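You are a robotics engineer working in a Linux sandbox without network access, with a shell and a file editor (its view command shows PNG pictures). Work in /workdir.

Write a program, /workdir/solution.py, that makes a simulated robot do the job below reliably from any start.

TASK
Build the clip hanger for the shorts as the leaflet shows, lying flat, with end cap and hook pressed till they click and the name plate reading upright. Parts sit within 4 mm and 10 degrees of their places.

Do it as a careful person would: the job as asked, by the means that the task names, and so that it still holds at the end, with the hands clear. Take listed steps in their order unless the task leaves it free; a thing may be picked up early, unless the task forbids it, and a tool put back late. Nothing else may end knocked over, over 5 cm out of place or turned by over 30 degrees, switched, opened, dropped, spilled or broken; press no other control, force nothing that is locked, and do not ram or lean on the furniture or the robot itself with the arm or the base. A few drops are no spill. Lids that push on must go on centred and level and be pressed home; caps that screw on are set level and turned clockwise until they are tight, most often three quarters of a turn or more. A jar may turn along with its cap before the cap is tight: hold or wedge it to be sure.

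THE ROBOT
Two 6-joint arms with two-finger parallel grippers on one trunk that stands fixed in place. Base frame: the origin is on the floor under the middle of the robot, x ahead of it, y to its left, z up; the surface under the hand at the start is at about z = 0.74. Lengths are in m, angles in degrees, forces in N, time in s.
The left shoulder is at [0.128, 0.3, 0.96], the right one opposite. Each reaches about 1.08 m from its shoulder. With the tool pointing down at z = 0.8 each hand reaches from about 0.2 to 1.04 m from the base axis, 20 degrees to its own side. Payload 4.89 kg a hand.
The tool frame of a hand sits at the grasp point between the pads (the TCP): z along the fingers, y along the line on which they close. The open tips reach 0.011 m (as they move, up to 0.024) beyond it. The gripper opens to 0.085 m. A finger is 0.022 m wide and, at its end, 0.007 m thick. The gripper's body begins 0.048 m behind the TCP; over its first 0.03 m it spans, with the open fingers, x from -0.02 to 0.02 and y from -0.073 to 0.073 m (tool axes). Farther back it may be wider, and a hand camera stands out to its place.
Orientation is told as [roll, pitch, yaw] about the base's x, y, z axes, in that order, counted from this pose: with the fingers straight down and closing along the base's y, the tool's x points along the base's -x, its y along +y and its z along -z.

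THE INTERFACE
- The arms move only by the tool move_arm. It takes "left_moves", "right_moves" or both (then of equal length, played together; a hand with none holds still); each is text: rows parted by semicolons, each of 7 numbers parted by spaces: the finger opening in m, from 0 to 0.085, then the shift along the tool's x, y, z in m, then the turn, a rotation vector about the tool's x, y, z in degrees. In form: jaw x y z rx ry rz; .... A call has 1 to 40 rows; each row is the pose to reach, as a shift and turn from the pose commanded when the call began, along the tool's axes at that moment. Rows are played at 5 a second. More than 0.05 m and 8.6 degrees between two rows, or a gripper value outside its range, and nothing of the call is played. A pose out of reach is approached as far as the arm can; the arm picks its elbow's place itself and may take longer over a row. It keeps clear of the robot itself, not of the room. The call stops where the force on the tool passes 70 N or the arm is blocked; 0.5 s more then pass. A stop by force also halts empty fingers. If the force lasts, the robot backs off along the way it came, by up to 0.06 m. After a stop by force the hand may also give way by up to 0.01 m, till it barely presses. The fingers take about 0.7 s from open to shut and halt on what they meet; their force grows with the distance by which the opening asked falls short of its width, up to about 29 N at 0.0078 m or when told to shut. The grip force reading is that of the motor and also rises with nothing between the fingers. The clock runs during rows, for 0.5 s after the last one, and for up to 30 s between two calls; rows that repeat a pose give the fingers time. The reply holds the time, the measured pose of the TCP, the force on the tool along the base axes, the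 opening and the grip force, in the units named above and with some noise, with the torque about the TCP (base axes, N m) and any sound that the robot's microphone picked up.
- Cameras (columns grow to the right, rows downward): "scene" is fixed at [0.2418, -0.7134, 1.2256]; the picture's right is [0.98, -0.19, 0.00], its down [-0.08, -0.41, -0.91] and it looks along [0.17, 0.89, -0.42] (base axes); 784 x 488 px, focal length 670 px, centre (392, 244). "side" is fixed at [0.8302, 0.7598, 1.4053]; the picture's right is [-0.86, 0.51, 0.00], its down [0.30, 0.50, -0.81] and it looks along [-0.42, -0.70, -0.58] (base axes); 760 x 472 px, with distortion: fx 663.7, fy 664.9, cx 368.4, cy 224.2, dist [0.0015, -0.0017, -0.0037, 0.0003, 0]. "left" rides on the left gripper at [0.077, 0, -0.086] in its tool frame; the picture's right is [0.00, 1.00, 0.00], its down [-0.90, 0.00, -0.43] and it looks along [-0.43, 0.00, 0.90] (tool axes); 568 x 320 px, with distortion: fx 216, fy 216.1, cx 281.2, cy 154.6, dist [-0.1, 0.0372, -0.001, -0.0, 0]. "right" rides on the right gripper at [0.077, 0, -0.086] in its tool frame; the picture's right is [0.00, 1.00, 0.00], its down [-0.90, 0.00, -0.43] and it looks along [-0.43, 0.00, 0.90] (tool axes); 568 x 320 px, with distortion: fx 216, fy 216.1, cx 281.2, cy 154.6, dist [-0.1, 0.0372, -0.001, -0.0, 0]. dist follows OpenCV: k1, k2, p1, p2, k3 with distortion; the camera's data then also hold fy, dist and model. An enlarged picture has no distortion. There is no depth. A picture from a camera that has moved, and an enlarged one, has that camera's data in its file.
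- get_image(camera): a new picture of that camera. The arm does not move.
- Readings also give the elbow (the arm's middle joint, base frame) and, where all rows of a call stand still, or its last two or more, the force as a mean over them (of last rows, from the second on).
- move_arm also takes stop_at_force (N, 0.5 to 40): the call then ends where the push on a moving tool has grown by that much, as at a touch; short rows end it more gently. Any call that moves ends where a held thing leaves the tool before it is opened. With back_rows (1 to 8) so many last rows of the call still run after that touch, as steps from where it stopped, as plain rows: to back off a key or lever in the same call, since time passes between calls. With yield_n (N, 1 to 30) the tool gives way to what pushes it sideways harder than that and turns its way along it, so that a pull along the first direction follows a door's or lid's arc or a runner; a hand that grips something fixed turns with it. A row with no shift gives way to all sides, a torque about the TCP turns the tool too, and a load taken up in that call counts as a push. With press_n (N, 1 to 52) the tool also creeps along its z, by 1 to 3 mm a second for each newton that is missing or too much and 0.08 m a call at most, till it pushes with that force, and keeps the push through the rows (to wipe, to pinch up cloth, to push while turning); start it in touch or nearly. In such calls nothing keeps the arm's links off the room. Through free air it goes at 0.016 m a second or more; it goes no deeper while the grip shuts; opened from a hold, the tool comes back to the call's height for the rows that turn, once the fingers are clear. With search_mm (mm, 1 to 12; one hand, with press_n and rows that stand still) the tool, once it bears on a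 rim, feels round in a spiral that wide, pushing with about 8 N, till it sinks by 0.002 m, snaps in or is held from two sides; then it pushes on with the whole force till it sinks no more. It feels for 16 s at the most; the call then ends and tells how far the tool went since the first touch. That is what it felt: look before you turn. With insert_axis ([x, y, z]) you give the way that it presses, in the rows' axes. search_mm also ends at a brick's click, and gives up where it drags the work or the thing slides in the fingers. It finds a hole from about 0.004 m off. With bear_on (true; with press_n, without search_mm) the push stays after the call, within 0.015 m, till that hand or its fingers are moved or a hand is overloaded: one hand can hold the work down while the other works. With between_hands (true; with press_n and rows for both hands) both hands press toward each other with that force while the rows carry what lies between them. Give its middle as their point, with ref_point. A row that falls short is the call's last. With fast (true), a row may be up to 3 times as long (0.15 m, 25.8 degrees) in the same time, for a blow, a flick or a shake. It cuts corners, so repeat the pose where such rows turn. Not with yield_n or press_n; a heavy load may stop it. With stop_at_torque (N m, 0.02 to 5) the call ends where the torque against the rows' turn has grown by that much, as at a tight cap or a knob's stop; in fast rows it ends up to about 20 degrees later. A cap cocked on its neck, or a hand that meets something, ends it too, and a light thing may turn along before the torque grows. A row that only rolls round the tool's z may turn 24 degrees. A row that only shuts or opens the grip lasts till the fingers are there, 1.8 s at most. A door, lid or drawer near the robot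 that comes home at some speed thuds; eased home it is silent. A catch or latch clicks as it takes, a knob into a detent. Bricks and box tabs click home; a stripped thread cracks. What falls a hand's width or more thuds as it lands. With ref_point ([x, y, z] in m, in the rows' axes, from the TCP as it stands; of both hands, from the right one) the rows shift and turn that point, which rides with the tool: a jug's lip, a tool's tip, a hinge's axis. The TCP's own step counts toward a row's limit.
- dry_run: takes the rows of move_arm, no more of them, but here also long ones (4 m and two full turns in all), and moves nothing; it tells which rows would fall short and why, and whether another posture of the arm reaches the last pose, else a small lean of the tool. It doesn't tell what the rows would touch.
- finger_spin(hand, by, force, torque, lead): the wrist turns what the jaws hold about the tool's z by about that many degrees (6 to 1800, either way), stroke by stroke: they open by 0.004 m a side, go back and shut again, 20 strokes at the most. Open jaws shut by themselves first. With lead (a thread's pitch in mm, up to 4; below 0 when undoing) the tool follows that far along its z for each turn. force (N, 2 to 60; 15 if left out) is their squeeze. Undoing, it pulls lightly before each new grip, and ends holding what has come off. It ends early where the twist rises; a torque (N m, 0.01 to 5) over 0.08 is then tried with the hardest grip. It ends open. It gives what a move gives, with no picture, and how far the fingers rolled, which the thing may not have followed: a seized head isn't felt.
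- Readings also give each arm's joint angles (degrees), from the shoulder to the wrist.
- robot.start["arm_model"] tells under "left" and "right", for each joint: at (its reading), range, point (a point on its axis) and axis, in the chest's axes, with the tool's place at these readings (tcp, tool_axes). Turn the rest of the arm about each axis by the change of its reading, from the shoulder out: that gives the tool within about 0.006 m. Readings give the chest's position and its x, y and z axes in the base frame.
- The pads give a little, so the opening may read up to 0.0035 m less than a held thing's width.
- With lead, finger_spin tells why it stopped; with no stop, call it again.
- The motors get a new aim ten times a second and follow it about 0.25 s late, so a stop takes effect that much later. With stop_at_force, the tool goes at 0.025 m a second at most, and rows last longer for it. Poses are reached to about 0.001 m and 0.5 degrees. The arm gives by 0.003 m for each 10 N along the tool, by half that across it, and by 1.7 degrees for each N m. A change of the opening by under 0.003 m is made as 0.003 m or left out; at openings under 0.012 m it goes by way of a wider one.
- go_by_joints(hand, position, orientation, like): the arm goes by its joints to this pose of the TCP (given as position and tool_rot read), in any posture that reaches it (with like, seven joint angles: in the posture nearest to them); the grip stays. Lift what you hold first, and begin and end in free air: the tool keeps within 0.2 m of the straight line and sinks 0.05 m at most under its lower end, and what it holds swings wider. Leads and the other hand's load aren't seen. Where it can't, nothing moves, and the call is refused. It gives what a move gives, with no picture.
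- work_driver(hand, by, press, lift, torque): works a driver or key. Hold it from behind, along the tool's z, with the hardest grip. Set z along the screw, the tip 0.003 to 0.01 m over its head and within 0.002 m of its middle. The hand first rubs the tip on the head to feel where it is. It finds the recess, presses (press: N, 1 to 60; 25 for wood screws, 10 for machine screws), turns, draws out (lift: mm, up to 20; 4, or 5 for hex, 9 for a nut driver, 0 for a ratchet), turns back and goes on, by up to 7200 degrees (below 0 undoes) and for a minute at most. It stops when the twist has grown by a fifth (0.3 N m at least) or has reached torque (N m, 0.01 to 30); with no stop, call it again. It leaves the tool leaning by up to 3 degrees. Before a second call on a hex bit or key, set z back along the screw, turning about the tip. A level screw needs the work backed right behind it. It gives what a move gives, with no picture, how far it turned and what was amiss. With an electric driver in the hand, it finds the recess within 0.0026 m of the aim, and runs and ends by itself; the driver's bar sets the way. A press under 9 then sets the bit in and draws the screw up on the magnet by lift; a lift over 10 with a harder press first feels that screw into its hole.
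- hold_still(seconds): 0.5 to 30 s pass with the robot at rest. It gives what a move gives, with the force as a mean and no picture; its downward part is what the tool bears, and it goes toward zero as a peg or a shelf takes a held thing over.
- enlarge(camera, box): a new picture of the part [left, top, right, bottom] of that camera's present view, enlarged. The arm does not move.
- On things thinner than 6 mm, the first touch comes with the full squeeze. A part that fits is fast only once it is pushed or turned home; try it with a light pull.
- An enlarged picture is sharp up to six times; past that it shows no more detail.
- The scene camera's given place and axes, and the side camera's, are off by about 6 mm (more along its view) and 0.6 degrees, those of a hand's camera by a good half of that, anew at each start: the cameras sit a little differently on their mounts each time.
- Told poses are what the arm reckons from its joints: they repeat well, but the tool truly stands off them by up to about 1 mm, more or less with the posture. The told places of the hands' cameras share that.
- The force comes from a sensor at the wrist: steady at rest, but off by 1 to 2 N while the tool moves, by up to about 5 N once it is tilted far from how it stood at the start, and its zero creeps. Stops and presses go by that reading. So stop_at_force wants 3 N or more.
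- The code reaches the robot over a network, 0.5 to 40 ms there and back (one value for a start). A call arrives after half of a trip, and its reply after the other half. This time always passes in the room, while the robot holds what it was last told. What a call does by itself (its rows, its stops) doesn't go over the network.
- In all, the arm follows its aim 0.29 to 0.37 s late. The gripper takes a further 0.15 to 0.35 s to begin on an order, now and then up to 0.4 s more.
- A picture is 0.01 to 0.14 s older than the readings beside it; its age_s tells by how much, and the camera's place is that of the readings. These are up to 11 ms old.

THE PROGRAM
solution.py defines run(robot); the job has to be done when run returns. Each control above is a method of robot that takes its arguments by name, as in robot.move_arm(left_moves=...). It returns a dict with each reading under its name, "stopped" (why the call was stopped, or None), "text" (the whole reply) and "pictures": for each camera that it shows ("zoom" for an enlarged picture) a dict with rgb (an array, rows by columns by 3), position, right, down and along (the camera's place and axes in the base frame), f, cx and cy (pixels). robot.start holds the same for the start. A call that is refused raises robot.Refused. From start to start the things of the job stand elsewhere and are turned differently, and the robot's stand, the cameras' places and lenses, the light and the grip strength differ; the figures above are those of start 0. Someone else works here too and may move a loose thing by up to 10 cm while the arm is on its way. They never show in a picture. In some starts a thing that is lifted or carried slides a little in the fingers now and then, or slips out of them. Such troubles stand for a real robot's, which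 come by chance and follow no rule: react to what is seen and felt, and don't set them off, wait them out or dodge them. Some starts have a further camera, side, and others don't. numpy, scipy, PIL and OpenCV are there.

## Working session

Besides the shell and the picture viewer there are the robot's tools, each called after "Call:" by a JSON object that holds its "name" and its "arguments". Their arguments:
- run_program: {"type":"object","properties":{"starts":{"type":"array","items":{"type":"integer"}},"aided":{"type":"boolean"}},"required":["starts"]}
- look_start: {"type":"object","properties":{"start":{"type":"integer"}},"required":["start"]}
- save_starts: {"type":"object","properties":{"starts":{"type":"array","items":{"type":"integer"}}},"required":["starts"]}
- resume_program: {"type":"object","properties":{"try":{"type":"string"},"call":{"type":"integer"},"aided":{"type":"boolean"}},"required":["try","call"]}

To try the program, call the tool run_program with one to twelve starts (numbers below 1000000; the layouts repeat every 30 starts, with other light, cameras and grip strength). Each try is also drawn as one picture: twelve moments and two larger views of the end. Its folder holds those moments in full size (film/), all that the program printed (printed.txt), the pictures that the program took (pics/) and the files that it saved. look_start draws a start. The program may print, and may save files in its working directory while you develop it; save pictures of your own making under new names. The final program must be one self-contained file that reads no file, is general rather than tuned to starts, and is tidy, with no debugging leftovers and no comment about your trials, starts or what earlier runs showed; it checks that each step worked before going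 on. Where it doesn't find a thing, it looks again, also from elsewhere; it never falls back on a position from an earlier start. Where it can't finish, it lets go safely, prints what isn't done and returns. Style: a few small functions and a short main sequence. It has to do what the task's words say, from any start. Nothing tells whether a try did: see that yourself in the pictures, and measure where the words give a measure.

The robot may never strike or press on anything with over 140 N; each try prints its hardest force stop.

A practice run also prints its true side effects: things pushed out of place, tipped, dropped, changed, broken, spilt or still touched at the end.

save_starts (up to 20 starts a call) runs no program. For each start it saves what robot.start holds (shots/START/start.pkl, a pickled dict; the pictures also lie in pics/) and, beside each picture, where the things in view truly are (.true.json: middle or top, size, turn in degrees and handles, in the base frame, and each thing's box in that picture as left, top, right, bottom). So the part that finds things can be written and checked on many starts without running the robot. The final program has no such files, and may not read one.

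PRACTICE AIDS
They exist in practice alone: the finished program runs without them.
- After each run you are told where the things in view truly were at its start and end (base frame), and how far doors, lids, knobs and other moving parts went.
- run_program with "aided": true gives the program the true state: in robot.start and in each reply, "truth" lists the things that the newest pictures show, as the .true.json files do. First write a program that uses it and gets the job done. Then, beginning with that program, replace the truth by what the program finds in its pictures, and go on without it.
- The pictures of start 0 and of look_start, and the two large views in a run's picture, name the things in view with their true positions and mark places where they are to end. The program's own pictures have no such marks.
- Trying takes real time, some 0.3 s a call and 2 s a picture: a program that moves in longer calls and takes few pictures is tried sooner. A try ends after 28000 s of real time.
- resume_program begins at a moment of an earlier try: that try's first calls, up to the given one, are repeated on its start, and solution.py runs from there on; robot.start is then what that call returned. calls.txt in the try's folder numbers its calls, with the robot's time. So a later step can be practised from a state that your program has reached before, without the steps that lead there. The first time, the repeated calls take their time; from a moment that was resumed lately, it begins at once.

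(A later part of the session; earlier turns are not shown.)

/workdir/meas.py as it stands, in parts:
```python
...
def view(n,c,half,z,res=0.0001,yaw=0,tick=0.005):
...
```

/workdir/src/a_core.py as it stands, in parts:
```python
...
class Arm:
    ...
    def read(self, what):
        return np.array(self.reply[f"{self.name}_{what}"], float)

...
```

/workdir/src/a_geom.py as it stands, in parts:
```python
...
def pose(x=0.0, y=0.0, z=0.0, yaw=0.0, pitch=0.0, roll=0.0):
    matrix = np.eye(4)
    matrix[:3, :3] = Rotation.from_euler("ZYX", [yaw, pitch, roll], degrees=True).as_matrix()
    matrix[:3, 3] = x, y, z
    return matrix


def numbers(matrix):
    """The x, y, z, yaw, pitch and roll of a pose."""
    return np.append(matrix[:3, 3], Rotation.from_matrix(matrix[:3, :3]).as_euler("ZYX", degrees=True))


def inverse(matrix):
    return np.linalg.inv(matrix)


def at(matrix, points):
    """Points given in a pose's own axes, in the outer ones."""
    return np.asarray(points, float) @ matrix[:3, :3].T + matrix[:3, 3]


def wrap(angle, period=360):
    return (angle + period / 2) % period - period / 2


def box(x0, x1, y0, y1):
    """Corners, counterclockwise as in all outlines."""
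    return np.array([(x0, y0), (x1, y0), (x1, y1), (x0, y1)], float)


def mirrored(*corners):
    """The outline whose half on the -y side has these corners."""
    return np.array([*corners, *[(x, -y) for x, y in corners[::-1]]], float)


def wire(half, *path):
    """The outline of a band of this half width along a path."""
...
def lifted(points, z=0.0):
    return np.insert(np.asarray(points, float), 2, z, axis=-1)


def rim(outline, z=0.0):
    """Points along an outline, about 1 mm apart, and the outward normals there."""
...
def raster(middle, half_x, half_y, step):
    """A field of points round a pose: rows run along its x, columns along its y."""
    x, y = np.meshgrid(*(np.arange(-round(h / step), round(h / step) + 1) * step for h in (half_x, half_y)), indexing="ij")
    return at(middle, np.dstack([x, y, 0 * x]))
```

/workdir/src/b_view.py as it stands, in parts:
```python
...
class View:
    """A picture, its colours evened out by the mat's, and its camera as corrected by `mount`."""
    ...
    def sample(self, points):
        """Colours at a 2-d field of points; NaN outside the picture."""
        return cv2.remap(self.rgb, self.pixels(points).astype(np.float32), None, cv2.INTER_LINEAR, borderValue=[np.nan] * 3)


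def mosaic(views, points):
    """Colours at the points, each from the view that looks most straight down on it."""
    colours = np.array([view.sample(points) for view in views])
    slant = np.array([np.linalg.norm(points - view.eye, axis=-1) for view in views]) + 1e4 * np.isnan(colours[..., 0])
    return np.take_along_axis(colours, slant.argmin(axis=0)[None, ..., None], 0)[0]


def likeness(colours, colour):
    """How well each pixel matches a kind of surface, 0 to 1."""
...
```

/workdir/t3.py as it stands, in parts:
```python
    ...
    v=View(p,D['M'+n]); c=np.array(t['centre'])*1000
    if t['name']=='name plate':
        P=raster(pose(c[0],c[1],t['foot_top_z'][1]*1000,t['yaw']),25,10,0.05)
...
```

View /workdir/pics/a.png

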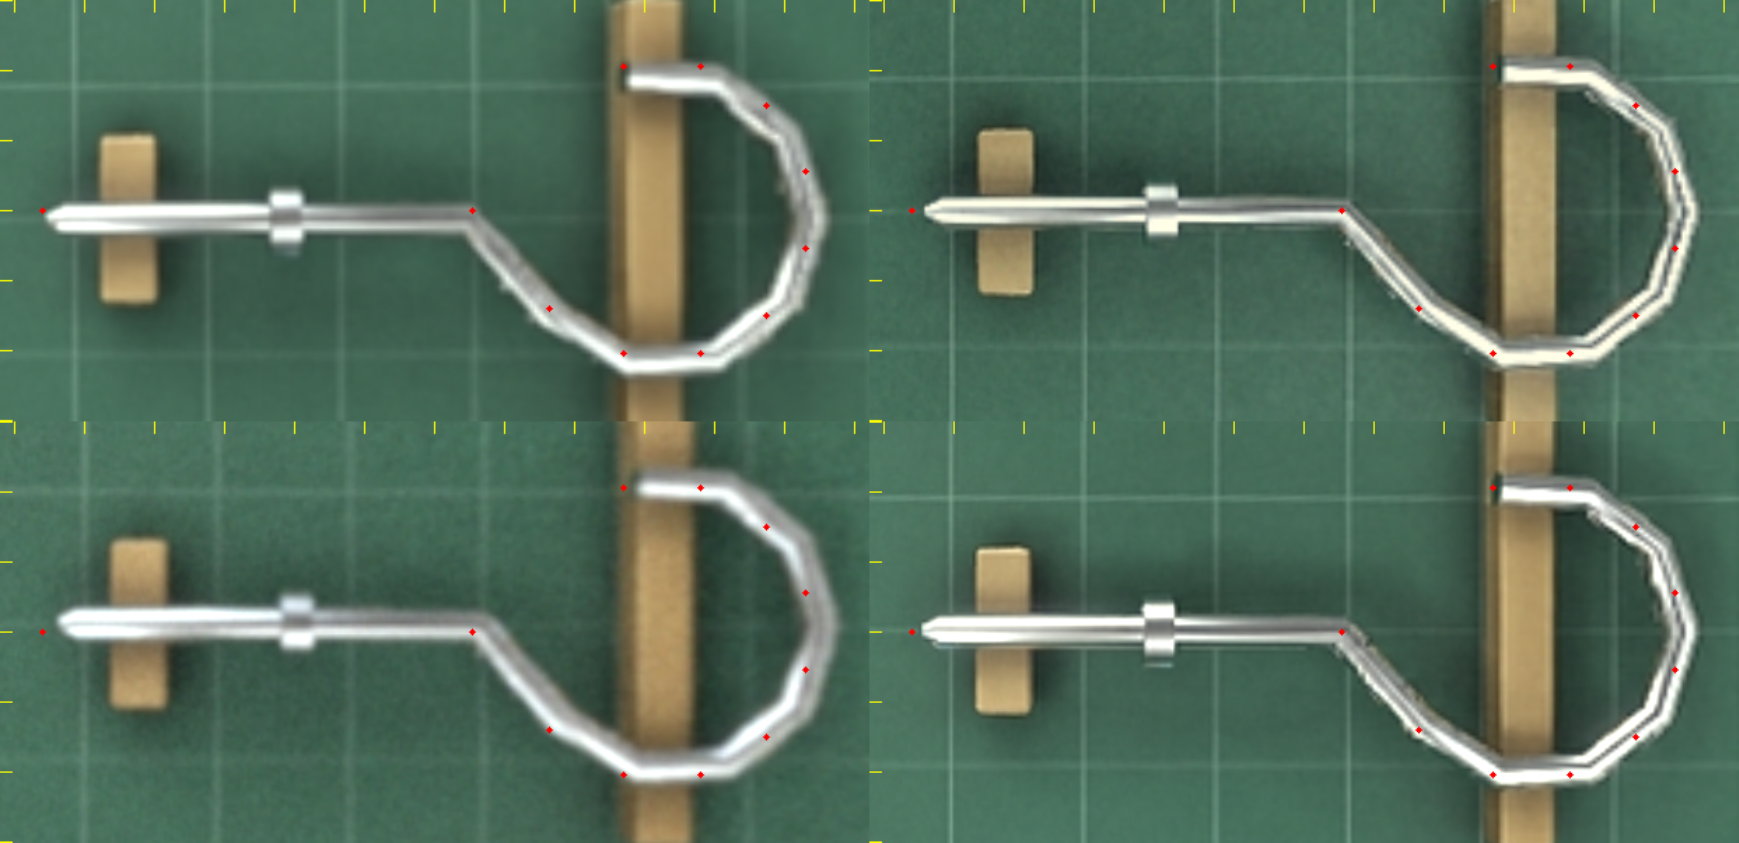

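```bash
cd /workdir && cat > src/c_parts.py <<'EOF'

# ---------------------------------------------------------------- parts

@dataclass(eq=False)
class Part:
    """A part of the hanger. Its origin lies at half its height, on the axis of its hole or pin."""
    name: str
    colour: str
    outline: np.ndarray
    top: float                  # height over the origin at which the outline is seen
    rise: float                 # height of the origin over the mat
    seat: np.ndarray            # pose in the frame's axes when the hanger is built
    grip: tuple = (0, -5)       # x and z of the fingertips when they hold it
    width: float = 16           # opening of the fingers then
    period: float = 360         # turn after which it is the same
    marks: tuple = ()           # light and dark on its top, which tell its ends apart
    place: np.ndarray = None    # pose at which it was last seen
    seated: bool = False

    def footprint(self, place):
        return at(place, rim(self.outline)[0])[:, :2]


def make_parts():
    frame = mirrored((8, -30), (-16.5, -135), (-50, -135), (-50, -153), (-10, -153), (-3, -151), (1, -146), (50, -30))
    hook = wire(1.9, (-55.3, 0), (5.5, 0), (16.6, -13.7), (27.7, -20.2), (40.6, -20.2), (50.1, -12.1),
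                (53.3, 0), (50.1, 12.1), (40.6, 20.2), (27.3, 20.2))
    rod = mirrored((-335, -4), (-331, -5), (-317, -5), (-317, -2.1), (-3.5, -2.1), (0, -1.3))
    cap = mirrored((-9.5, -7.8), (4.5, -7.8), (9.5, -3.8))
    text = (" " * 44,) * 5 + ("      ###  #  ##  #### ##### ##### ####     ",
                              "     ##    #  ## #   # ##  #   #  ##        ",
                              "      ###  ##### #   # #####   #   ####     ",
                              "         # #  ## #   # ## ##   #      #     ",
                              "      ###  #  ##  ###  ##  #   #   ####     ") + (" " * 44,) * 5
    return [Part("frame", "wood", frame, 7.7, 8, pose()),
            Part("sleeve", "black", box(-111, 111, -8, 8), 7.7, 8, pose(-40, yaw=90), period=180),
            Part("rod", "metal", rod, 1.1, 13, pose(-40, 164, yaw=90), grip=(-200, -5), width=6),
            *[Part(f"{side} clip", "grey", box(-29, 29, -10.8, 10.8), 8, 8, pose(-50, y), (-17, -5), 22, marks=(" ####",))
              for side, y in (("right", -123), ("left", 123))],
            Part("hook", "metal", hook, 0.9, 10, pose(90), grip=(-7.5, -4.5), width=5),
            Part("end cap", "black", cap, 0, 6.8, pose(-40, 163, yaw=90), grip=(4, -4.8), width=15.5),
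            Part("cube", "red", box(-8, 8, -8, 8), 7.7, 8, pose(58.7), grip=(4.5, -5), period=180),
            Part("name plate", "blue", box(-22, 22, -7.5, 7.5), 5.7, 6, pose(21, z=9, yaw=-90), (0, 0), 15, marks=text)]


def stencil(outline, yaw, step):
    """Weights that average over an outline, less the average over a border round it."""
    half = int((np.linalg.norm(outline, axis=1).max() + 8) / step)
    corners = at(pose(yaw=yaw), lifted(outline))[:, 1::-1] / step + half
    fine = cv2.fillPoly(np.zeros((6 * half + 3,) * 2, np.uint8), [np.round(3 * corners + 1).astype(np.int32)], 255)
    inside = cv2.resize(fine, (2 * half + 1,) * 2, interpolation=cv2.INTER_AREA).astype(np.float32)
    gap = cv2.distanceTransform((inside < 64).astype(np.uint8), cv2.DIST_L2, 3) * step
    border = ((gap > 2.5) & (gap < 7)).astype(np.float32)
    return inside / inside.sum() - border / border.sum()


def match(fit, field, part, turns):
    """Score and pose of the best match of a part's outline in a field of likenesses."""
    step = np.linalg.norm(field[1, 0] - field[0, 0])
    heading = np.degrees(np.arctan2(*(field[1, 0] - field[0, 0])[1::-1]))
    middle = (part.outline.min(axis=0) + part.outline.max(axis=0)) / 2
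    found = []
    for yaw in turns:
        scores = cv2.filter2D(fit, -1, stencil(part.outline - middle, yaw, step), borderType=cv2.BORDER_CONSTANT)
        found.append((scores.max(), yaw, np.unravel_index(scores.argmax(), scores.shape)))
    score, yaw, cell = max(found)
    return score, pose(*field[cell], heading + yaw) @ pose(*-middle, -part.top)


def edges(view, part, place, reach):
    """Points of a part's outline, how far out the picture shows its edge, and which way is out."""
    points, normals = rim(part.outline, part.top)
    world, out = at(place, points), normals @ place[:3, :3].T
    sight = (view.eye - world) / (view.eye - world)[:, 2:]
    offsets = np.arange(-reach - 1.5, reach + 1.6, 0.1)
    colours = view.sample(world[:, None] + out[:, None] * offsets[:, None])
    seen = ~np.isnan(colours).any(axis=(1, 2)) & ((sight * out).sum(axis=1) * part.top < 0.5)
    colours = gaussian_filter1d(np.nan_to_num(colours), 1, axis=0)
    blur = max(2.5, 7 * (view.eye[2] - place[2, 3]) / view.focal)
    change = np.linalg.norm(gaussian_filter1d(colours, blur, axis=1, order=1) @ CONTRAST, axis=-1)
    inside = likeness(gaussian_filter1d(colours, blur, axis=1), part.colour)
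    score = change[:, 15:-15] * inside[:, 5:-25] * (1.3 - inside[:, 25:-5])
    found = offsets[15:-15][score.argmax(axis=1)]
    found[score.max(axis=1) < 0.2] = np.nan
    return points[seen], (world + out * found[:, None])[seen], out[seen]


def refine(views, part, place, free=0.02):
    """Fits a part's outline to the edges in the views. Gives the pose and the share of the outline that fits."""
    start = place
    for reach in (3, 1.5, 1):
        seen = [(view.eye, *edges(view, part, place, reach)) for view in views]

        def misfit(change):
            offs = []
            for eye, points, found, out in seen:
                world = at(start @ pose(*change), points)
                level = eye + (world - eye) * (found[:, 2:] - eye[2]) / (world[:, 2:] - eye[2])
                offs.append(np.nan_to_num(((found - level) * out).sum(axis=1), nan=reach))
            return np.concatenate([*offs, change / [30, 30, 30 * free, 30, 30 * free, 30 * free]])

        fit = least_squares(misfit, numbers(inverse(start) @ place), loss="cauchy", f_scale=reach / 3)
        place = start @ pose(*fit.x)
    return place, np.mean(abs(fit.fun[:-6]) < 0.6) if len(fit.fun) > 30 else 0


def marks_match(view, part, place):
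    """How well the light and dark on a part's top agree with its marks, for this pose."""
    marks = np.array([[sign == "#" for sign in row] for row in part.marks[::-1]], np.float32).T
    light = view.sample(raster(place @ pose(z=part.top), *part.outline.max(axis=0), 0.25))[..., 0]
    light = cv2.resize(np.log(np.nan_to_num(light) + 8), marks.shape[::-1], interpolation=cv2.INTER_AREA)
    return np.corrcoef(light.ravel(), marks.ravel())[0, 1]

EOF
sed -i 's/^GRID = 20 .*/&\nCONTRAST = np.array([[0.3, 1, 0], [0.4, -1, 1], [0.3, 0, -1]])   # brightness and two colour differences/' src/a_geom.py
cat > t4.py <<'EOF'
import pickle,glob,time
exec(open('src/a_geom.py').read()+open('src/b_view.py').read()+open('src/c_parts.py').read())
np.set_printoptions(suppress=True,precision=1,linewidth=200)
NAME={'frame':'wooden hanger frame','sleeve':'non-slip sleeve','rod':'hanger rod','right clip':'waistband clip','left clip':'waistband clip','hook':'swivel hook','end cap':'rod end cap','cube':'size cube','name plate':'name plate'}
def truepose(t):
    c=np.array(t['centre'])*1000; n=t['name']
    yaw={'waistband clip':t['yaw']+90,'name plate':t['yaw'],'rod end cap':90,'non-slip sleeve':90,'hanger rod':90}.get(n,0)
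    return pose(*c,yaw)@pose(167.5 if n=='hanger rod' else 0)
if __name__=='__main__':
  for s in [0, 1, 2, 3, 4, 5, 7, 9, 10, 11, 12, 14]:
    D=pickle.load(open(f'runs/008_start{s}/data.pkl','rb'))
    t0=time.time()
    views=[View(p,D['Mright'] if s!=12 else np.eye(4)) for p in D['survey']]
    mat=pose(*D['mat'][:3]*1000); taken=None; out=[]
    for part in make_parts():
        field=raster(mat@pose(z=part.rise+part.top),250,420,1.5)
        fit=likeness(mosaic(views,field),part.colour)
        if taken is not None: fit[cKDTree(taken).query(field[...,:2],distance_upper_bound=20)[0]<3]=0
        size=np.ptp(part.outline,axis=0).max()
        sc,P=match(fit,field,part,np.arange(0,part.period,min(15,360/size)))
        f=raster(P,340,160,2); f=f[np.array([[cv2.pointPolygonTest(part.outline.astype(np.float32),(float(a),float(b)),False)>=0 for a,b,_ in r] for r in raster(pose(),340,160,2)])][:,:2]
        f=np.vstack([f,part.footprint(P)])
        taken=f if taken is None else np.vstack([taken,f])
        T=min([truepose(t) for t in D['truth'] if t['name']==NAME[part.name]],key=lambda T:np.linalg.norm(T[:2,3]-P[:2,3]))
        e=numbers(inverse(T)@P); out.append(f'{part.name[:5]} {sc:.2f} {np.hypot(*e[:2]):.0f} {e[3]:.0f}')
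    print(s,round(time.time()-t0,1),' | '.join(out))
EOF
python t4.py
```

```text
0 20.1 frame 0.95 1 0 | sleev 0.95 1 -1 | rod 0.82 335 180 | right 0.94 2 5 | left  0.83 295 -14 | hook 0.91 2 0 | end c 0.76 1 -15 | cube 0.87 3 165 | name  0.59 2 178
1 17.5 frame 0.95 1 0 | sleev 0.94 2 1 | rod 0.87 2 0 | right 0.88 4 3 | left  0.82 3 175 | hook 0.82 1 0 | end c 0.77 1 -15 | cube 0.69 0 135 | name  0.75 1 178
2 19.6 frame 0.95 1 0 | sleev 0.95 1 -1 | rod 0.79 335 180 | right 0.96 2 180 | left  0.95 2 179 | hook 0.90 2 0 | end c 0.79 1 -15 | cube 0.83 2 135 | name  0.67 2 179
3 15.7 frame 0.95 1 0 | sleev 0.95 1 -1 | rod 0.85 1 0 | right 0.97 0 179 | left  0.91 1 179 | hook 0.81 2 0 | end c 0.82 1 15 | cube 0.85 2 105 | name  0.73 3 -180
4 16.9 frame 0.95 1 0 | sleev 0.94 2 -1 | rod 0.80 0 0 | right 0.97 1 177 | left  0.93 5 1 | hook 0.90 2 0 | end c 0.72 2 -165 | cube 0.84 1 165 | name  0.67 0 -3
5 16.7 frame 0.95 0 0 | sleev 0.94 2 -1 | rod 0.75 1 0 | right 0.97 0 -180 | left  0.88 421 120 | hook 0.91 1 0 | end c 0.79 1 -165 | cube 0.87 3 90 | name  0.67 2 -0
7 17.3 frame 0.96 1 0 | sleev 0.95 2 -1 | rod 0.86 1 0 | right 0.96 2 4 | left  0.95 4 -178 | hook 0.89 1 0 | end c 0.74 2 165 | cube 0.82 3 105 | name  0.71 2 -177
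9 15.9 frame 0.95 0 0 | sleev 0.95 2 -1 | rod 0.78 2 -1 | right 0.96 2 178 | left  0.84 286 -139 | hook 0.86 1 0 | end c 0.75 2 15 | cube 0.82 2 135 | name  0.61 2 -2
10 16.0 frame 0.96 0 0 | sleev 0.95 2 1 | rod 0.89 1 0 | right 0.97 4 -179 | left  0.94 2 -2 | hook 0.92 1 0 | end c 0.70 1 -15 | cube 0.81 2 135 | name  0.70 1 0Traceback (most recent call last):
  File "/workdir/t4.py", line 24, in <module>
    T=min([truepose(t) for t in D['truth'] if t['name']==NAME[part.name]],key=lambda T:np.linalg.norm(T[:2,3]-P[:2,3]))
ValueError: min() iterable argument is empty
```

```bash
cd /workdir && cat > t5.py <<'EOF'
from t4 import *
ims=[]
for s in [0,5,9,11]:
    D=pickle.load(open(f'runs/008_start{s}/data.pkl','rb'))
    views=[View(p,D['Mright'] if s!=12 else np.eye(4)) for p in D['survey']]
    mat=pose(*D['mat'][:3]*1000)
    field=raster(mat@pose(z=14),250,420,1.5); c=mosaic(views,field)
    ims.append(np.hstack([np.nan_to_num(c).clip(0,255)[::-1,::-1], 255*np.dstack([likeness(c,k) for k in ('metal','grey','blue')])[::-1,::-1], 255*np.dstack([likeness(c,k) for k in ('wood','mat','black')])[::-1,::-1]]))
cv2.imwrite('pics/a.png',np.vstack(ims).astype(np.uint8)[...,::-1])
EOF
python t5.py
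```

```text
(no output)
```

View /workdir/pics/a.png

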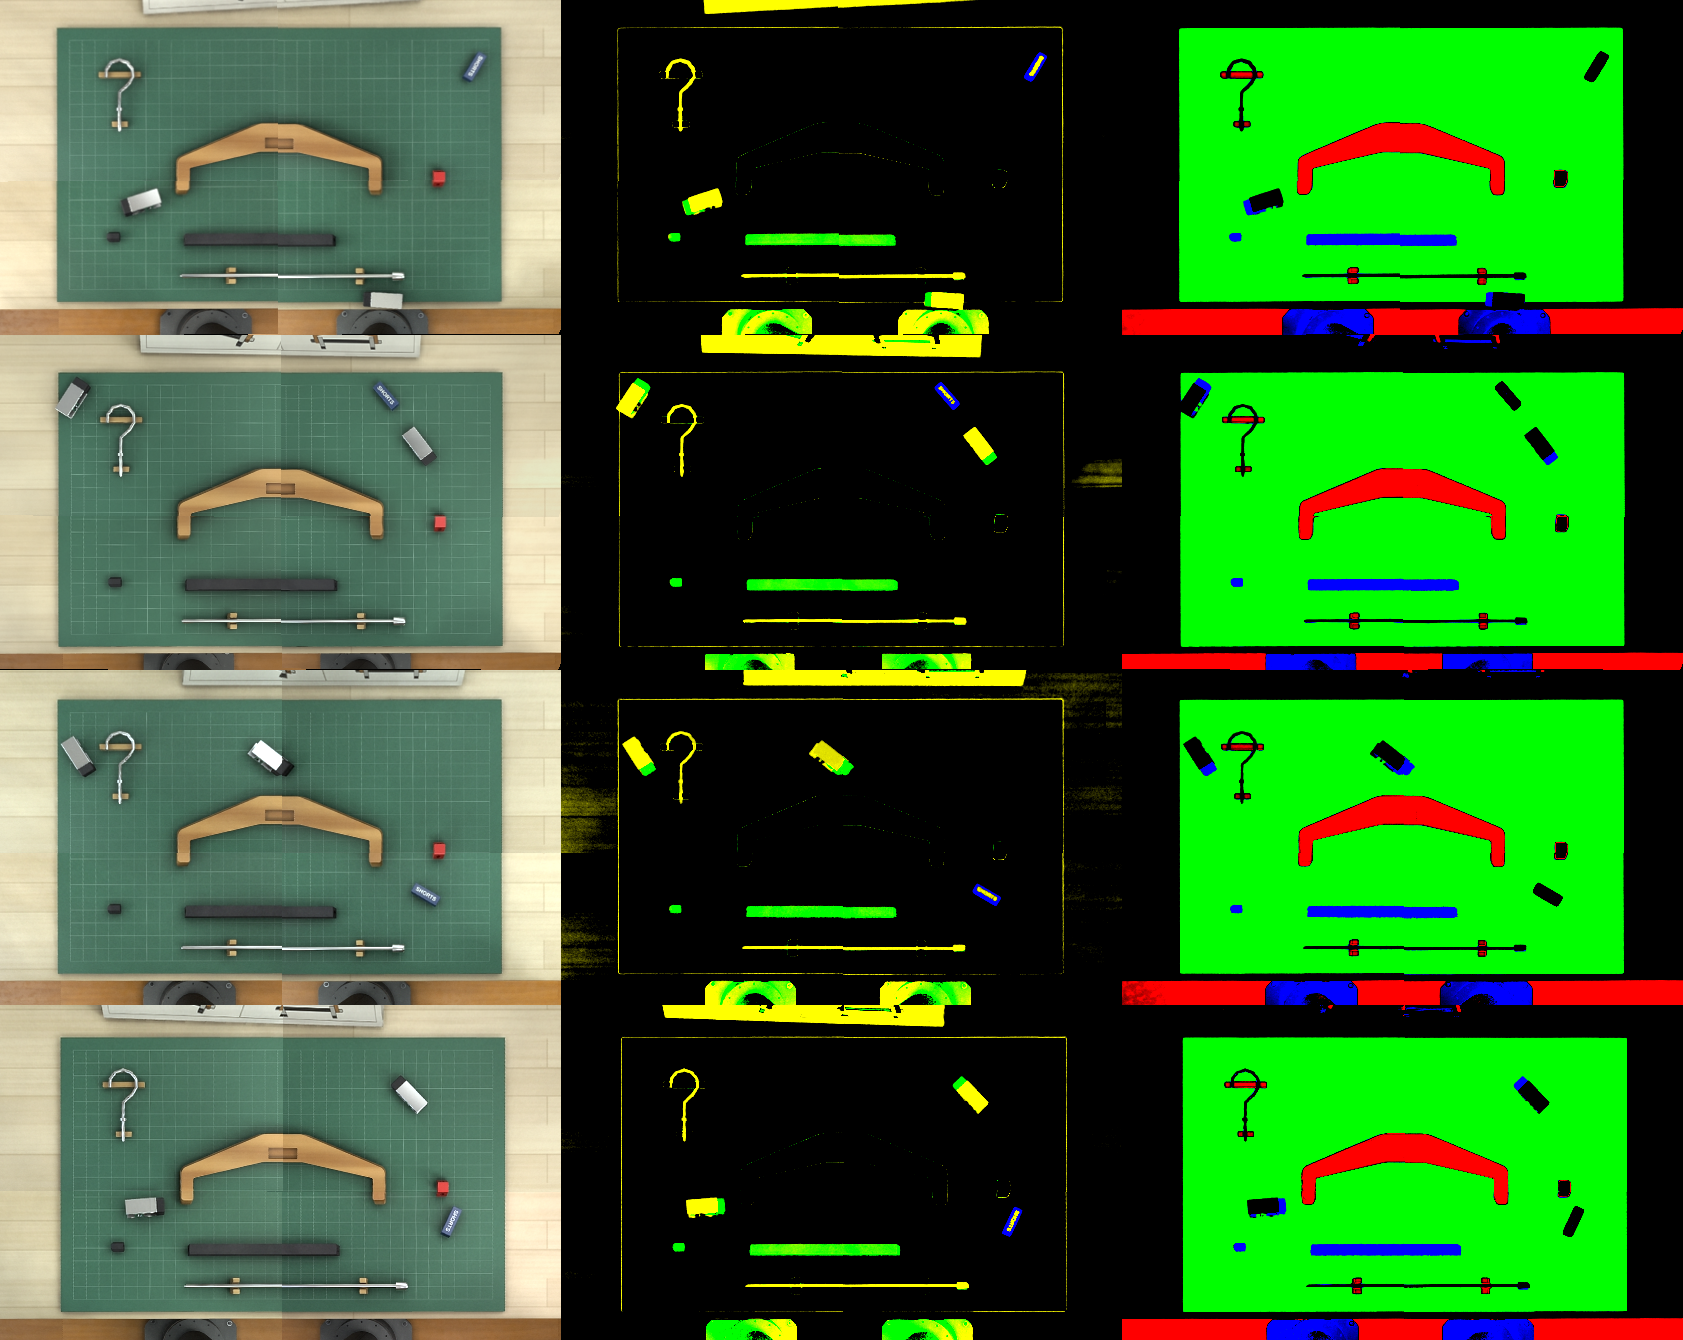

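```bash
cd /workdir && python - <<'EOF'
s=open('src/c_parts.py').read()
s=s.replace("mirrored((-335, -4), (-331, -5), (-317, -5), (-317, -2.1), (-3.5, -2.1), (0, -1.3))","mirrored((-167.5, -4), (-163.5, -5), (-149.5, -5), (-149.5, -2.1), (164, -2.1), (167.5, -1.3))")
s=s.replace('''pose(-40, 164, yaw=90), grip=(-200, -5), width=6)''','''pose(-40, -3.5, yaw=90), (-32, -5), 6, marks=("#" + " " * 17, "#" * 18, "#" + " " * 17))''')
s=s.replace('''pose(-40, 163, yaw=90), grip=(4, -4.8), width=15.5)''','''pose(-40, 163, yaw=90), (4, -4.8), 15.5, marks=("     #", *["      "] * 3, "     #"))''')
a=s.index("def stencil"); b=s.index("def edges")
s=s[:a]+'''def stencil(outline, yaw, step):
    """Weights that average over an outline, and weights that average over a border round it."""
    half = int((np.linalg.norm(outline, axis=1).max() + 8) / step)
    corners = at(pose(yaw=yaw), lifted(outline))[:, 1::-1] / step + half
    fine = cv2.fillPoly(np.zeros((6 * half + 3,) * 2, np.uint8), [np.round(3 * corners + 1).astype(np.int32)], 255)
    inside = cv2.resize(fine, (2 * half + 1,) * 2, interpolation=cv2.INTER_AREA).astype(np.float32)
    gap = cv2.distanceTransform((inside < 64).astype(np.uint8), cv2.DIST_L2, 3) * step
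    border = ((gap > 2.5) & (gap < 7)).astype(np.float32)
    return inside / inside.sum(), border / border.sum()


def match(views, part, middle, half, step, turns, others):
    """Score and pose of a part's best match in a level field round a pose, leaving out the other parts."""
    field = raster(middle @ pose(z=part.top), *half, step)
    colours = mosaic(views, field)
    free = np.ones(field.shape[:2], np.uint8)
    for other in others:
        corners = at(inverse(middle) @ other.place, lifted(other.outline))[:, 1::-1] / step + np.array(free.shape[::-1]) // 2
        cv2.polylines(cv2.fillPoly(free, [np.int32(corners.round())], 0), [np.int32(corners.round())], True, 0, int(4 / step))
    fit = likeness(colours, part.colour) * free
    misfit = np.maximum(fit, likeness(colours, "grey") * free) + np.isnan(colours[..., 0])
    found = []
    for yaw in turns:
        inside, border = stencil(part.outline, yaw, step)
        scores = cv2.filter2D(fit, -1, inside, borderType=cv2.BORDER_CONSTANT) - 1 + cv2.filter2D(1 - misfit, -1, border, borderType=cv2.BORDER_CONSTANT)
        found.append((scores.max(), yaw, np.unravel_index(scores.argmax(), scores.shape)))
    score, yaw, cell = max(found)
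    return score, middle @ pose(*at(inverse(middle), field[cell])[:2], yaw=yaw)


'''+s[b:]
a=s.index("def marks_match")
s=s[:a]+'''def right_way(views, part, place):
    """The pose or its reverse, whichever the light and dark on the part's top agree with."""
    if not part.marks:
        return place
    marks = np.array([[sign == "#" for sign in row] for row in part.marks[::-1]], float).T
    light = mosaic(views, raster(place @ pose(z=part.top), *part.outline.max(axis=0), 0.25))[..., 1]
    light = cv2.resize(np.log(np.nan_to_num(light) + 8), marks.shape[::-1], interpolation=cv2.INTER_AREA)
    return place if (light * (marks - marks[::-1, ::-1])).sum() > 0 else place @ pose(yaw=180)

'''
open('src/c_parts.py','w').write(s)
EOF
cat > t4.py <<'EOF'
import pickle,glob,time,sys
exec(open('src/a_geom.py').read()+open('src/b_view.py').read()+open('src/c_parts.py').read())
np.set_printoptions(suppress=True,precision=1,linewidth=200)
NAME={'frame':'wooden hanger frame','sleeve':'non-slip sleeve','rod':'hanger rod','right clip':'waistband clip','left clip':'waistband clip','hook':'swivel hook','end cap':'rod end cap','cube':'size cube','name plate':'name plate'}
def truepose(t):
    c=np.array(t['centre'])*1000; n=t['name']
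    yaw={'waistband clip':t['yaw']+90,'name plate':t['yaw'],'rod end cap':90,'non-slip sleeve':90,'hanger rod':90}.get(n,0)
    return pose(*c,yaw)
STARTS=[0, 1, 2, 3, 4, 5, 7, 9, 10, 11, 12, 14]
if __name__=='__main__':
  for s in STARTS:
    D=pickle.load(open(f'runs/008_start{s}/data.pkl','rb'))
    t0=time.time()
    views=[View(p,D['Mright'] if s!=12 else np.eye(4)) for p in D['survey']]
    mat=pose(*D['mat'][:3]*1000); done=[]; out=[]
    for part in make_parts():
        size=np.ptp(part.outline,axis=0).max()
        sc,P=match(views,part,mat@pose(30,0,part.rise),(290,460),2,np.arange(0,180 if part.marks else part.period,min(15,500/size)),done)
        P=part.place=right_way(views,part,P); done.append(part)
        T=min([truepose(t) for t in D['truth'] if t['name']==NAME[part.name]]+[pose()],key=lambda T:np.linalg.norm(T[:2,3]-P[:2,3]))
        e=numbers(inverse(T)@P); out.append(f'{part.name[:5]} {sc:.2f} {np.hypot(*e[:2]):.0f} {wrap(e[3],part.period):.0f}')
    print(s,round(time.time()-t0,1),' | '.join(out))
EOF
python t4.py
```

```text
0 11.4 frame 0.95 0 -1 | sleev 0.95 1 0 | rod 0.87 0 -0 | right 0.91 2 5 | left  0.77 1 0 | hook 0.88 2 0 | end c 0.70 0 0 | cube 0.85 2 -90 | name  0.60 1 179
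1 10.1 frame 0.94 2 -1 | sleev 0.93 2 0 | rod 0.76 1 -0 | right 0.88 5 0 | left  0.76 3 -5 | hook 0.69 2 0 | end c 0.76 0 15 | cube 0.61 0 -90 | name  0.74 1 -177
2 12.2 frame 0.95 0 0 | sleev 0.94 1 0 | rod 0.85 0 -0 | right 0.95 1 4 | left  0.93 3 2 | hook 0.83 2 0 | end c 0.71 0 0 | cube 0.73 2 -90 | name  0.66 2 -178
3 8.8 frame 0.95 3 -1 | sleev 0.97 1 0 | rod 0.74 0 -0 | right 0.92 1 3 | left  0.89 1 3 | hook 0.78 0 0 | end c 0.80 0 0 | cube 0.85 2 -90 | name  0.66 1 175
4 9.9 frame 0.94 3 -1 | sleev 0.93 2 0 | rod 0.85 0 -0 | right 0.94 1 3 | left  0.93 3 -1 | hook 0.82 2 0 | end c 0.66 0 15 | cube 0.82 0 -90 | name  0.66 1 -3
5 12.8 frame 0.94 0 0 | sleev 0.96 1 0 | rod 0.80 0 -0 | right 0.94 1 -3 | left  0.79 3 -0 | hook 0.85 2 0 | end c 0.74 0 0 | cube 0.84 4 -90 | name  0.67 2 -176
7 13.3 frame 0.95 2 -1 | sleev 0.95 2 0 | rod 0.92 0 -0 | right 0.96 3 1 | left  0.92 2 6 | hook 0.84 2 0 | end c 0.71 0 -15 | cube 0.82 2 -90 | name  0.66 2 -4
9 11.8 frame 0.95 2 -1 | sleev 0.95 2 0 | rod 0.82 0 -0 | right 0.97 4 1 | left  0.65 1 -0 | hook 0.76 2 0 | end c 0.73 2 30 | cube 0.77 0 -90 | name  0.59 2 -2
10 11.1 frame 0.95 0 0 | sleev 0.93 2 0 | rod 0.89 0 -0 | right 0.97 1 4 | left  0.93 3 -3 | hook 0.89 2 0 | end c 0.66 0 -45 | cube 0.79 2 -90 | name  0.69 0 -0
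11 11.0 frame 0.95 440 -1 | sleev 0.98 2 0 | rod 0.90 1 -0 | right 0.94 2 -1 | left  0.90 2 1 | hook 0.78 2 0 | end c 0.73 0 0 | cube 0.81 2 -90 | name  0.62 3 4
12 8.0 frame 0.91 8 -1 | sleev 0.92 5 0 | rod 0.74 7 -0 | right 0.93 11 -4 | left  0.81 12 1 | hook 0.78 6 0 | end c 0.67 6 -30 | cube 0.75 12 -90 | name  0.67 5 1
14 8.2 frame 0.96 0 -1 | sleev 0.94 1 0 | rod 0.83 0 -0 | right 0.95 1 0 | left  0.85 3 -0 | hook 0.76 2 0 | end c 0.68 0 0 | cube 0.84 3 -90 | name  0.60 3 -177
```

```bash
cd /workdir && cat > t5.py <<'EOF'
from t4 import *
ims=[]; res={}
for s in STARTS:
    D=pickle.load(open(f'runs/008_start{s}/data.pkl','rb'))
    for t,n,p in D['close']:
        if s==12 and n=='right': continue
        v=View(p,D['M'+n]); T=truepose(t); T[2,3]+=D['mat'+n][2,3]-746
        part=[q for q in make_parts() if NAME[q.name]==t['name']][0]
        if np.isnan(v.sample(at(T,lifted(part.outline))[None])).any(): continue
        t0=time.time()
        size=np.ptp(part.outline,axis=0).max(); half=abs(part.outline).max(axis=0)+25
        turns=np.arange(-6,6.1,1) if size>100 else np.arange(0,180,4)
        sc,P=match([v],part,T@pose(3,-2,0,2),half,0.5 if size<100 else 1,turns,[])
        P=right_way([v],part,P)
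        Q,share=refine([v],part,P)
        res.setdefault(t['name'],[]).append(f"{s} {n} sc {sc:.2f} share {share:.2f} coarse {numbers(inverse(T)@P)[[0,1,3]]} fine {numbers(inverse(T)@Q)} {time.time()-t0:.1f}s")
for k,r in res.items():
    print(k); print('\n'.join('   '+a for a in r))
EOF
python t5.py
```

```text
non-slip sleeve
   0 right sc 0.97 share 1.00 coarse [-1.1  1.9  0. ] fine [-0.2  0.4 -0.4  0.2 -0.   0. ] 0.3s
   2 right sc 0.98 share 1.00 coarse [-0.1  1.9  0. ] fine [-0.1  0.5 -0.3  0.2 -0.   0. ] 0.3s
   3 right sc 0.99 share 1.00 coarse [-0.1  0.9  0. ] fine [-0.3 -0.1  0.   0.1 -0.   0. ] 0.2s
   4 right sc 0.96 share 1.00 coarse [-0.1  0.9  0. ] fine [-0.4  0.2 -0.7  0.1  0.   0. ] 0.2s
   9 right sc 0.96 share 0.99 coarse [-0.1  0.9  0. ] fine [-1.2  0.4 -1.   0.1 -0.  -0. ] 0.3s
   10 right sc 0.97 share 0.99 coarse [0.9 1.9 0. ] fine [-0.1  1.1 -1.5  0.   0.   0. ] 0.3s
   11 right sc 0.99 share 1.00 coarse [0.9 0.9 0. ] fine [ 0.5  0.2 -0.2  0.1  0.   0. ] 0.3s
hanger rod
   0 right sc 0.91 share 0.97 coarse [-2.1  0.8  0. ] fine [-1.   0.7  1.6  0.4 -0.2  0. ] 0.6s
   2 right sc 0.90 share 0.87 coarse [-1.1 -0.1  0. ] fine [-0.8  0.   0.   0.3 -0.   0.1] 0.5s
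   3 right sc 0.82 share 0.98 coarse [-2.1 -0.2  0. ] fine [-0.8 -0.1  0.7  0.2 -0.  12.9] 0.4s
   4 right sc 0.95 share 0.96 coarse [-1.1 -0.1  0. ] fine [-0.3  0.2  1.4  0.2  0.1 -0. ] 0.3s
   9 right sc 0.85 share 0.94 coarse [-3.1 -0.2  0. ] fine [-1.6 -0.4  0.   0.2  0.   0.1] 0.6s
   10 right sc 0.96 share 0.84 coarse [-2.1  0.8  0. ] fine [ 8.5  1.1  2.1 -1.   5.2 -0.1] 0.6s
   11 right sc 0.86 share 0.98 coarse [-2.1 -0.2  0. ] fine [-1.4  0.6  1.1  0.1  0.  20.6] 0.5s
wooden hanger frame
   0 right sc 0.91 share 0.98 coarse [-2.  -2.2  0. ] fine [-0.7  0.1  0.4  0.2  0.1  0.1] 0.6s
   2 right sc 0.89 share 0.08 coarse [-1.9 -4.2 -1. ] fine [-1.9 -4.2  0.  -1.   0.   0. ] 0.5s
   3 right sc 0.91 share 0.98 coarse [-1.  -1.1  0. ] fine [ 0.2  0.4 -0.3 -0.   0.3 -0.2] 0.4s
   4 right sc 0.91 share 0.98 coarse [-2.  -2.2  0. ] fine [-0.1 -0.2 -0.4  0.1  0.1 -0.2] 0.3s
   9 right sc 0.91 share 0.97 coarse [-2.  -2.2  0. ] fine [ 0.1 -0.5 -0.4  0.1  0.5 -0.2] 0.6s
   10 right sc 0.91 share 0.96 coarse [-2.1  1.8  0. ] fine [-0.8  0.6  0.1 -0.4  0.3 -0.3] 0.6s
waistband clip
   0 left sc 0.97 share 0.77 coarse [ 1.9 -0.   2. ] fine [ 1.9 -0.   0.   2.   0.  -0. ] 0.6s
   1 left sc 0.96 share 0.71 coarse [0.4 1.4 2. ] fine [0.4 1.4 0.  2.  0.  0. ] 0.6s
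   3 left sc 0.97 share 0.70 coarse [ 1.5 -1.6 -2. ] fine [ 1.5 -1.6  0.  -2.  -0.   0. ] 0.3s
   4 left sc 0.95 share 0.68 coarse [-0.1  0.4 -2. ] fine [-0.1  0.4  0.  -2.   0.   0. ] 0.3s
   5 right sc 0.97 share 0.77 coarse [ 0.4 -0.1  2. ] fine [ 0.4 -0.1 -0.   2.   0.  -0. ] 0.3s
   7 left sc 0.96 share 0.63 coarse [ 1.  -1.1 -2. ] fine [ 1.  -1.1 -0.  -2.  -0.   0. ] 0.5s
   9 right sc 0.95 share 0.69 coarse [-0.6 -0.6 -2. ] fine [-0.6 -0.6 -0.  -2.   0.  -0. ] 0.6s
   9 left sc 0.97 share 0.76 coarse [ 1.  -1.6 -2. ] fine [ 1.  -1.6  0.  -2.   0.  -0. ] 0.6s
   10 right sc 0.94 share 0.72 coarse [-0.1  0.4 -2. ] fine [-0.1  0.4  0.  -2.   0.   0. ] 0.6s
   10 left sc 0.96 share 0.52 coarse [ 0.9 -0.6 -2. ] fine [ 0.9 -0.6  0.  -2.   0.  -0. ] 0.6s
   11 right sc 0.97 share 0.73 coarse [-0.1 -0.1 -2. ] fine [-0.1 -0.1 -0.  -2.  -0.  -0. ] 0.6s
   11 left sc 0.96 share 0.73 coarse [ 2.4 -0.   2. ] fine [ 2.4 -0.   0.   2.   0.  -0. ] 0.5s
   14 left sc 0.96 share 0.61 coarse [ 0.9 -0.6 -2. ] fine [ 0.9 -0.6  0.  -2.   0.   0. ] 0.5s
rod end cap
   0 left sc 0.93 share 0.55 coarse [-2.1 -0.2  2. ] fine [-2.1 -0.2  0.   2.   0.   0. ] 0.3s
   1 left sc 0.95 share 0.55 coarse [-0.5 -1.6  2. ] fine [-0.5 -1.6  0.   2.   0.   0. ] 0.3s
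   3 left sc 0.95 share 0.55 coarse [ 0.5 -1.6  2. ] fine [ 0.5 -1.6  0.   2.  -0.   0. ] 0.1s
   7 left sc 0.95 share 0.53 coarse [0.4 1.9 2. ] fine [ 0.4  1.9  0.   2.  -0.  -0. ] 0.3s
   10 left sc 0.95 share 0.55 coarse [-0.  -1.6  2. ] fine [-0.  -1.6  0.   2.   0.   0. ] 0.3s
   11 left sc 0.96 share 0.56 coarse [0.9 0.4 2. ] fine [ 0.9  0.4  0.   2.  -0.  -0. ] 0.3s
   14 left sc 0.94 share 0.55 coarse [-1.1  0.4  2. ] fine [-1.1  0.4  0.   2.   0.   0. ] 0.3s
swivel hook
   0 left sc 0.92 share 0.89 coarse [-1.  -1.1  0. ] fine [ 0.4 -1.1 -5.   0.  -4.  -0. ] 0.2s
   1 left sc 0.87 share 0.90 coarse [ 0.9 -0.1  0. ] fine [ 2.  -0.  -6.9  0.  -5.  -0.1] 0.2s
   3 left sc 0.94 share 0.82 coarse [0.9 0.9 0. ] fine [ 1.8  1.1 -2.9 -0.2 -2.1  0. ] 0.1s
   4 left sc 0.87 share 0.92 coarse [-0.1  0.9  0. ] fine [ 1.4  0.4 -6.3  0.  -5.1 -0. ] 0.1s
   7 left sc 0.90 share 0.93 coarse [-3.1  0.8  0. ] fine [-1.3  0.4 -5.1 -0.  -4.4 -0.1] 0.2s
   9 left sc 0.81 share 0.90 coarse [ 0.9 -0.1  0. ] fine [ 2.4 -0.5 -6.7  0.2 -4.9  0. ] 0.2s
   10 left sc 0.92 share 0.87 coarse [-0.1  0.9  0. ] fine [ 1.5  0.6 -4.8  0.1 -3.8 -0. ] 0.2s
   11 left sc 0.92 share 0.89 coarse [-1.1  1.9  0. ] fine [-0.   1.8 -3.9  0.4 -3.5 -0. ] 0.2s
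   14 left sc 0.86 share 0.86 coarse [-1.  -1.1  0. ] fine [ 0.6 -0.8 -7.7 -0.3 -4.4  0. ] 0.2s
name plate
   5 right sc 0.78 share 0.72 coarse [-0.1  0.4  2. ] fine [-0.1  0.4 -0.   2.  -0.   0. ] 0.2s
   9 right sc 0.77 share 0.91 coarse [0.9 0.4 2. ] fine [0.9 0.4 0.  2.  0.  0. ] 0.4s
   10 right sc 0.75 share 0.86 coarse [-0.1 -0.6 -2. ] fine [-0.1 -0.6  0.  -2.   0.  -0. ] 0.4s
   11 right sc 0.79 share 0.85 coarse [-0.1 -0.1 -2. ] fine [-0.1 -0.1  0.  -2.   0.   0. ] 0.4s
size cube
   11 right sc 0.97 share 1.00 coarse [-0.6  0.4 90. ] fine [-0.   0.3 -0.  90.1 -0.  -0. ] 0.3s
```

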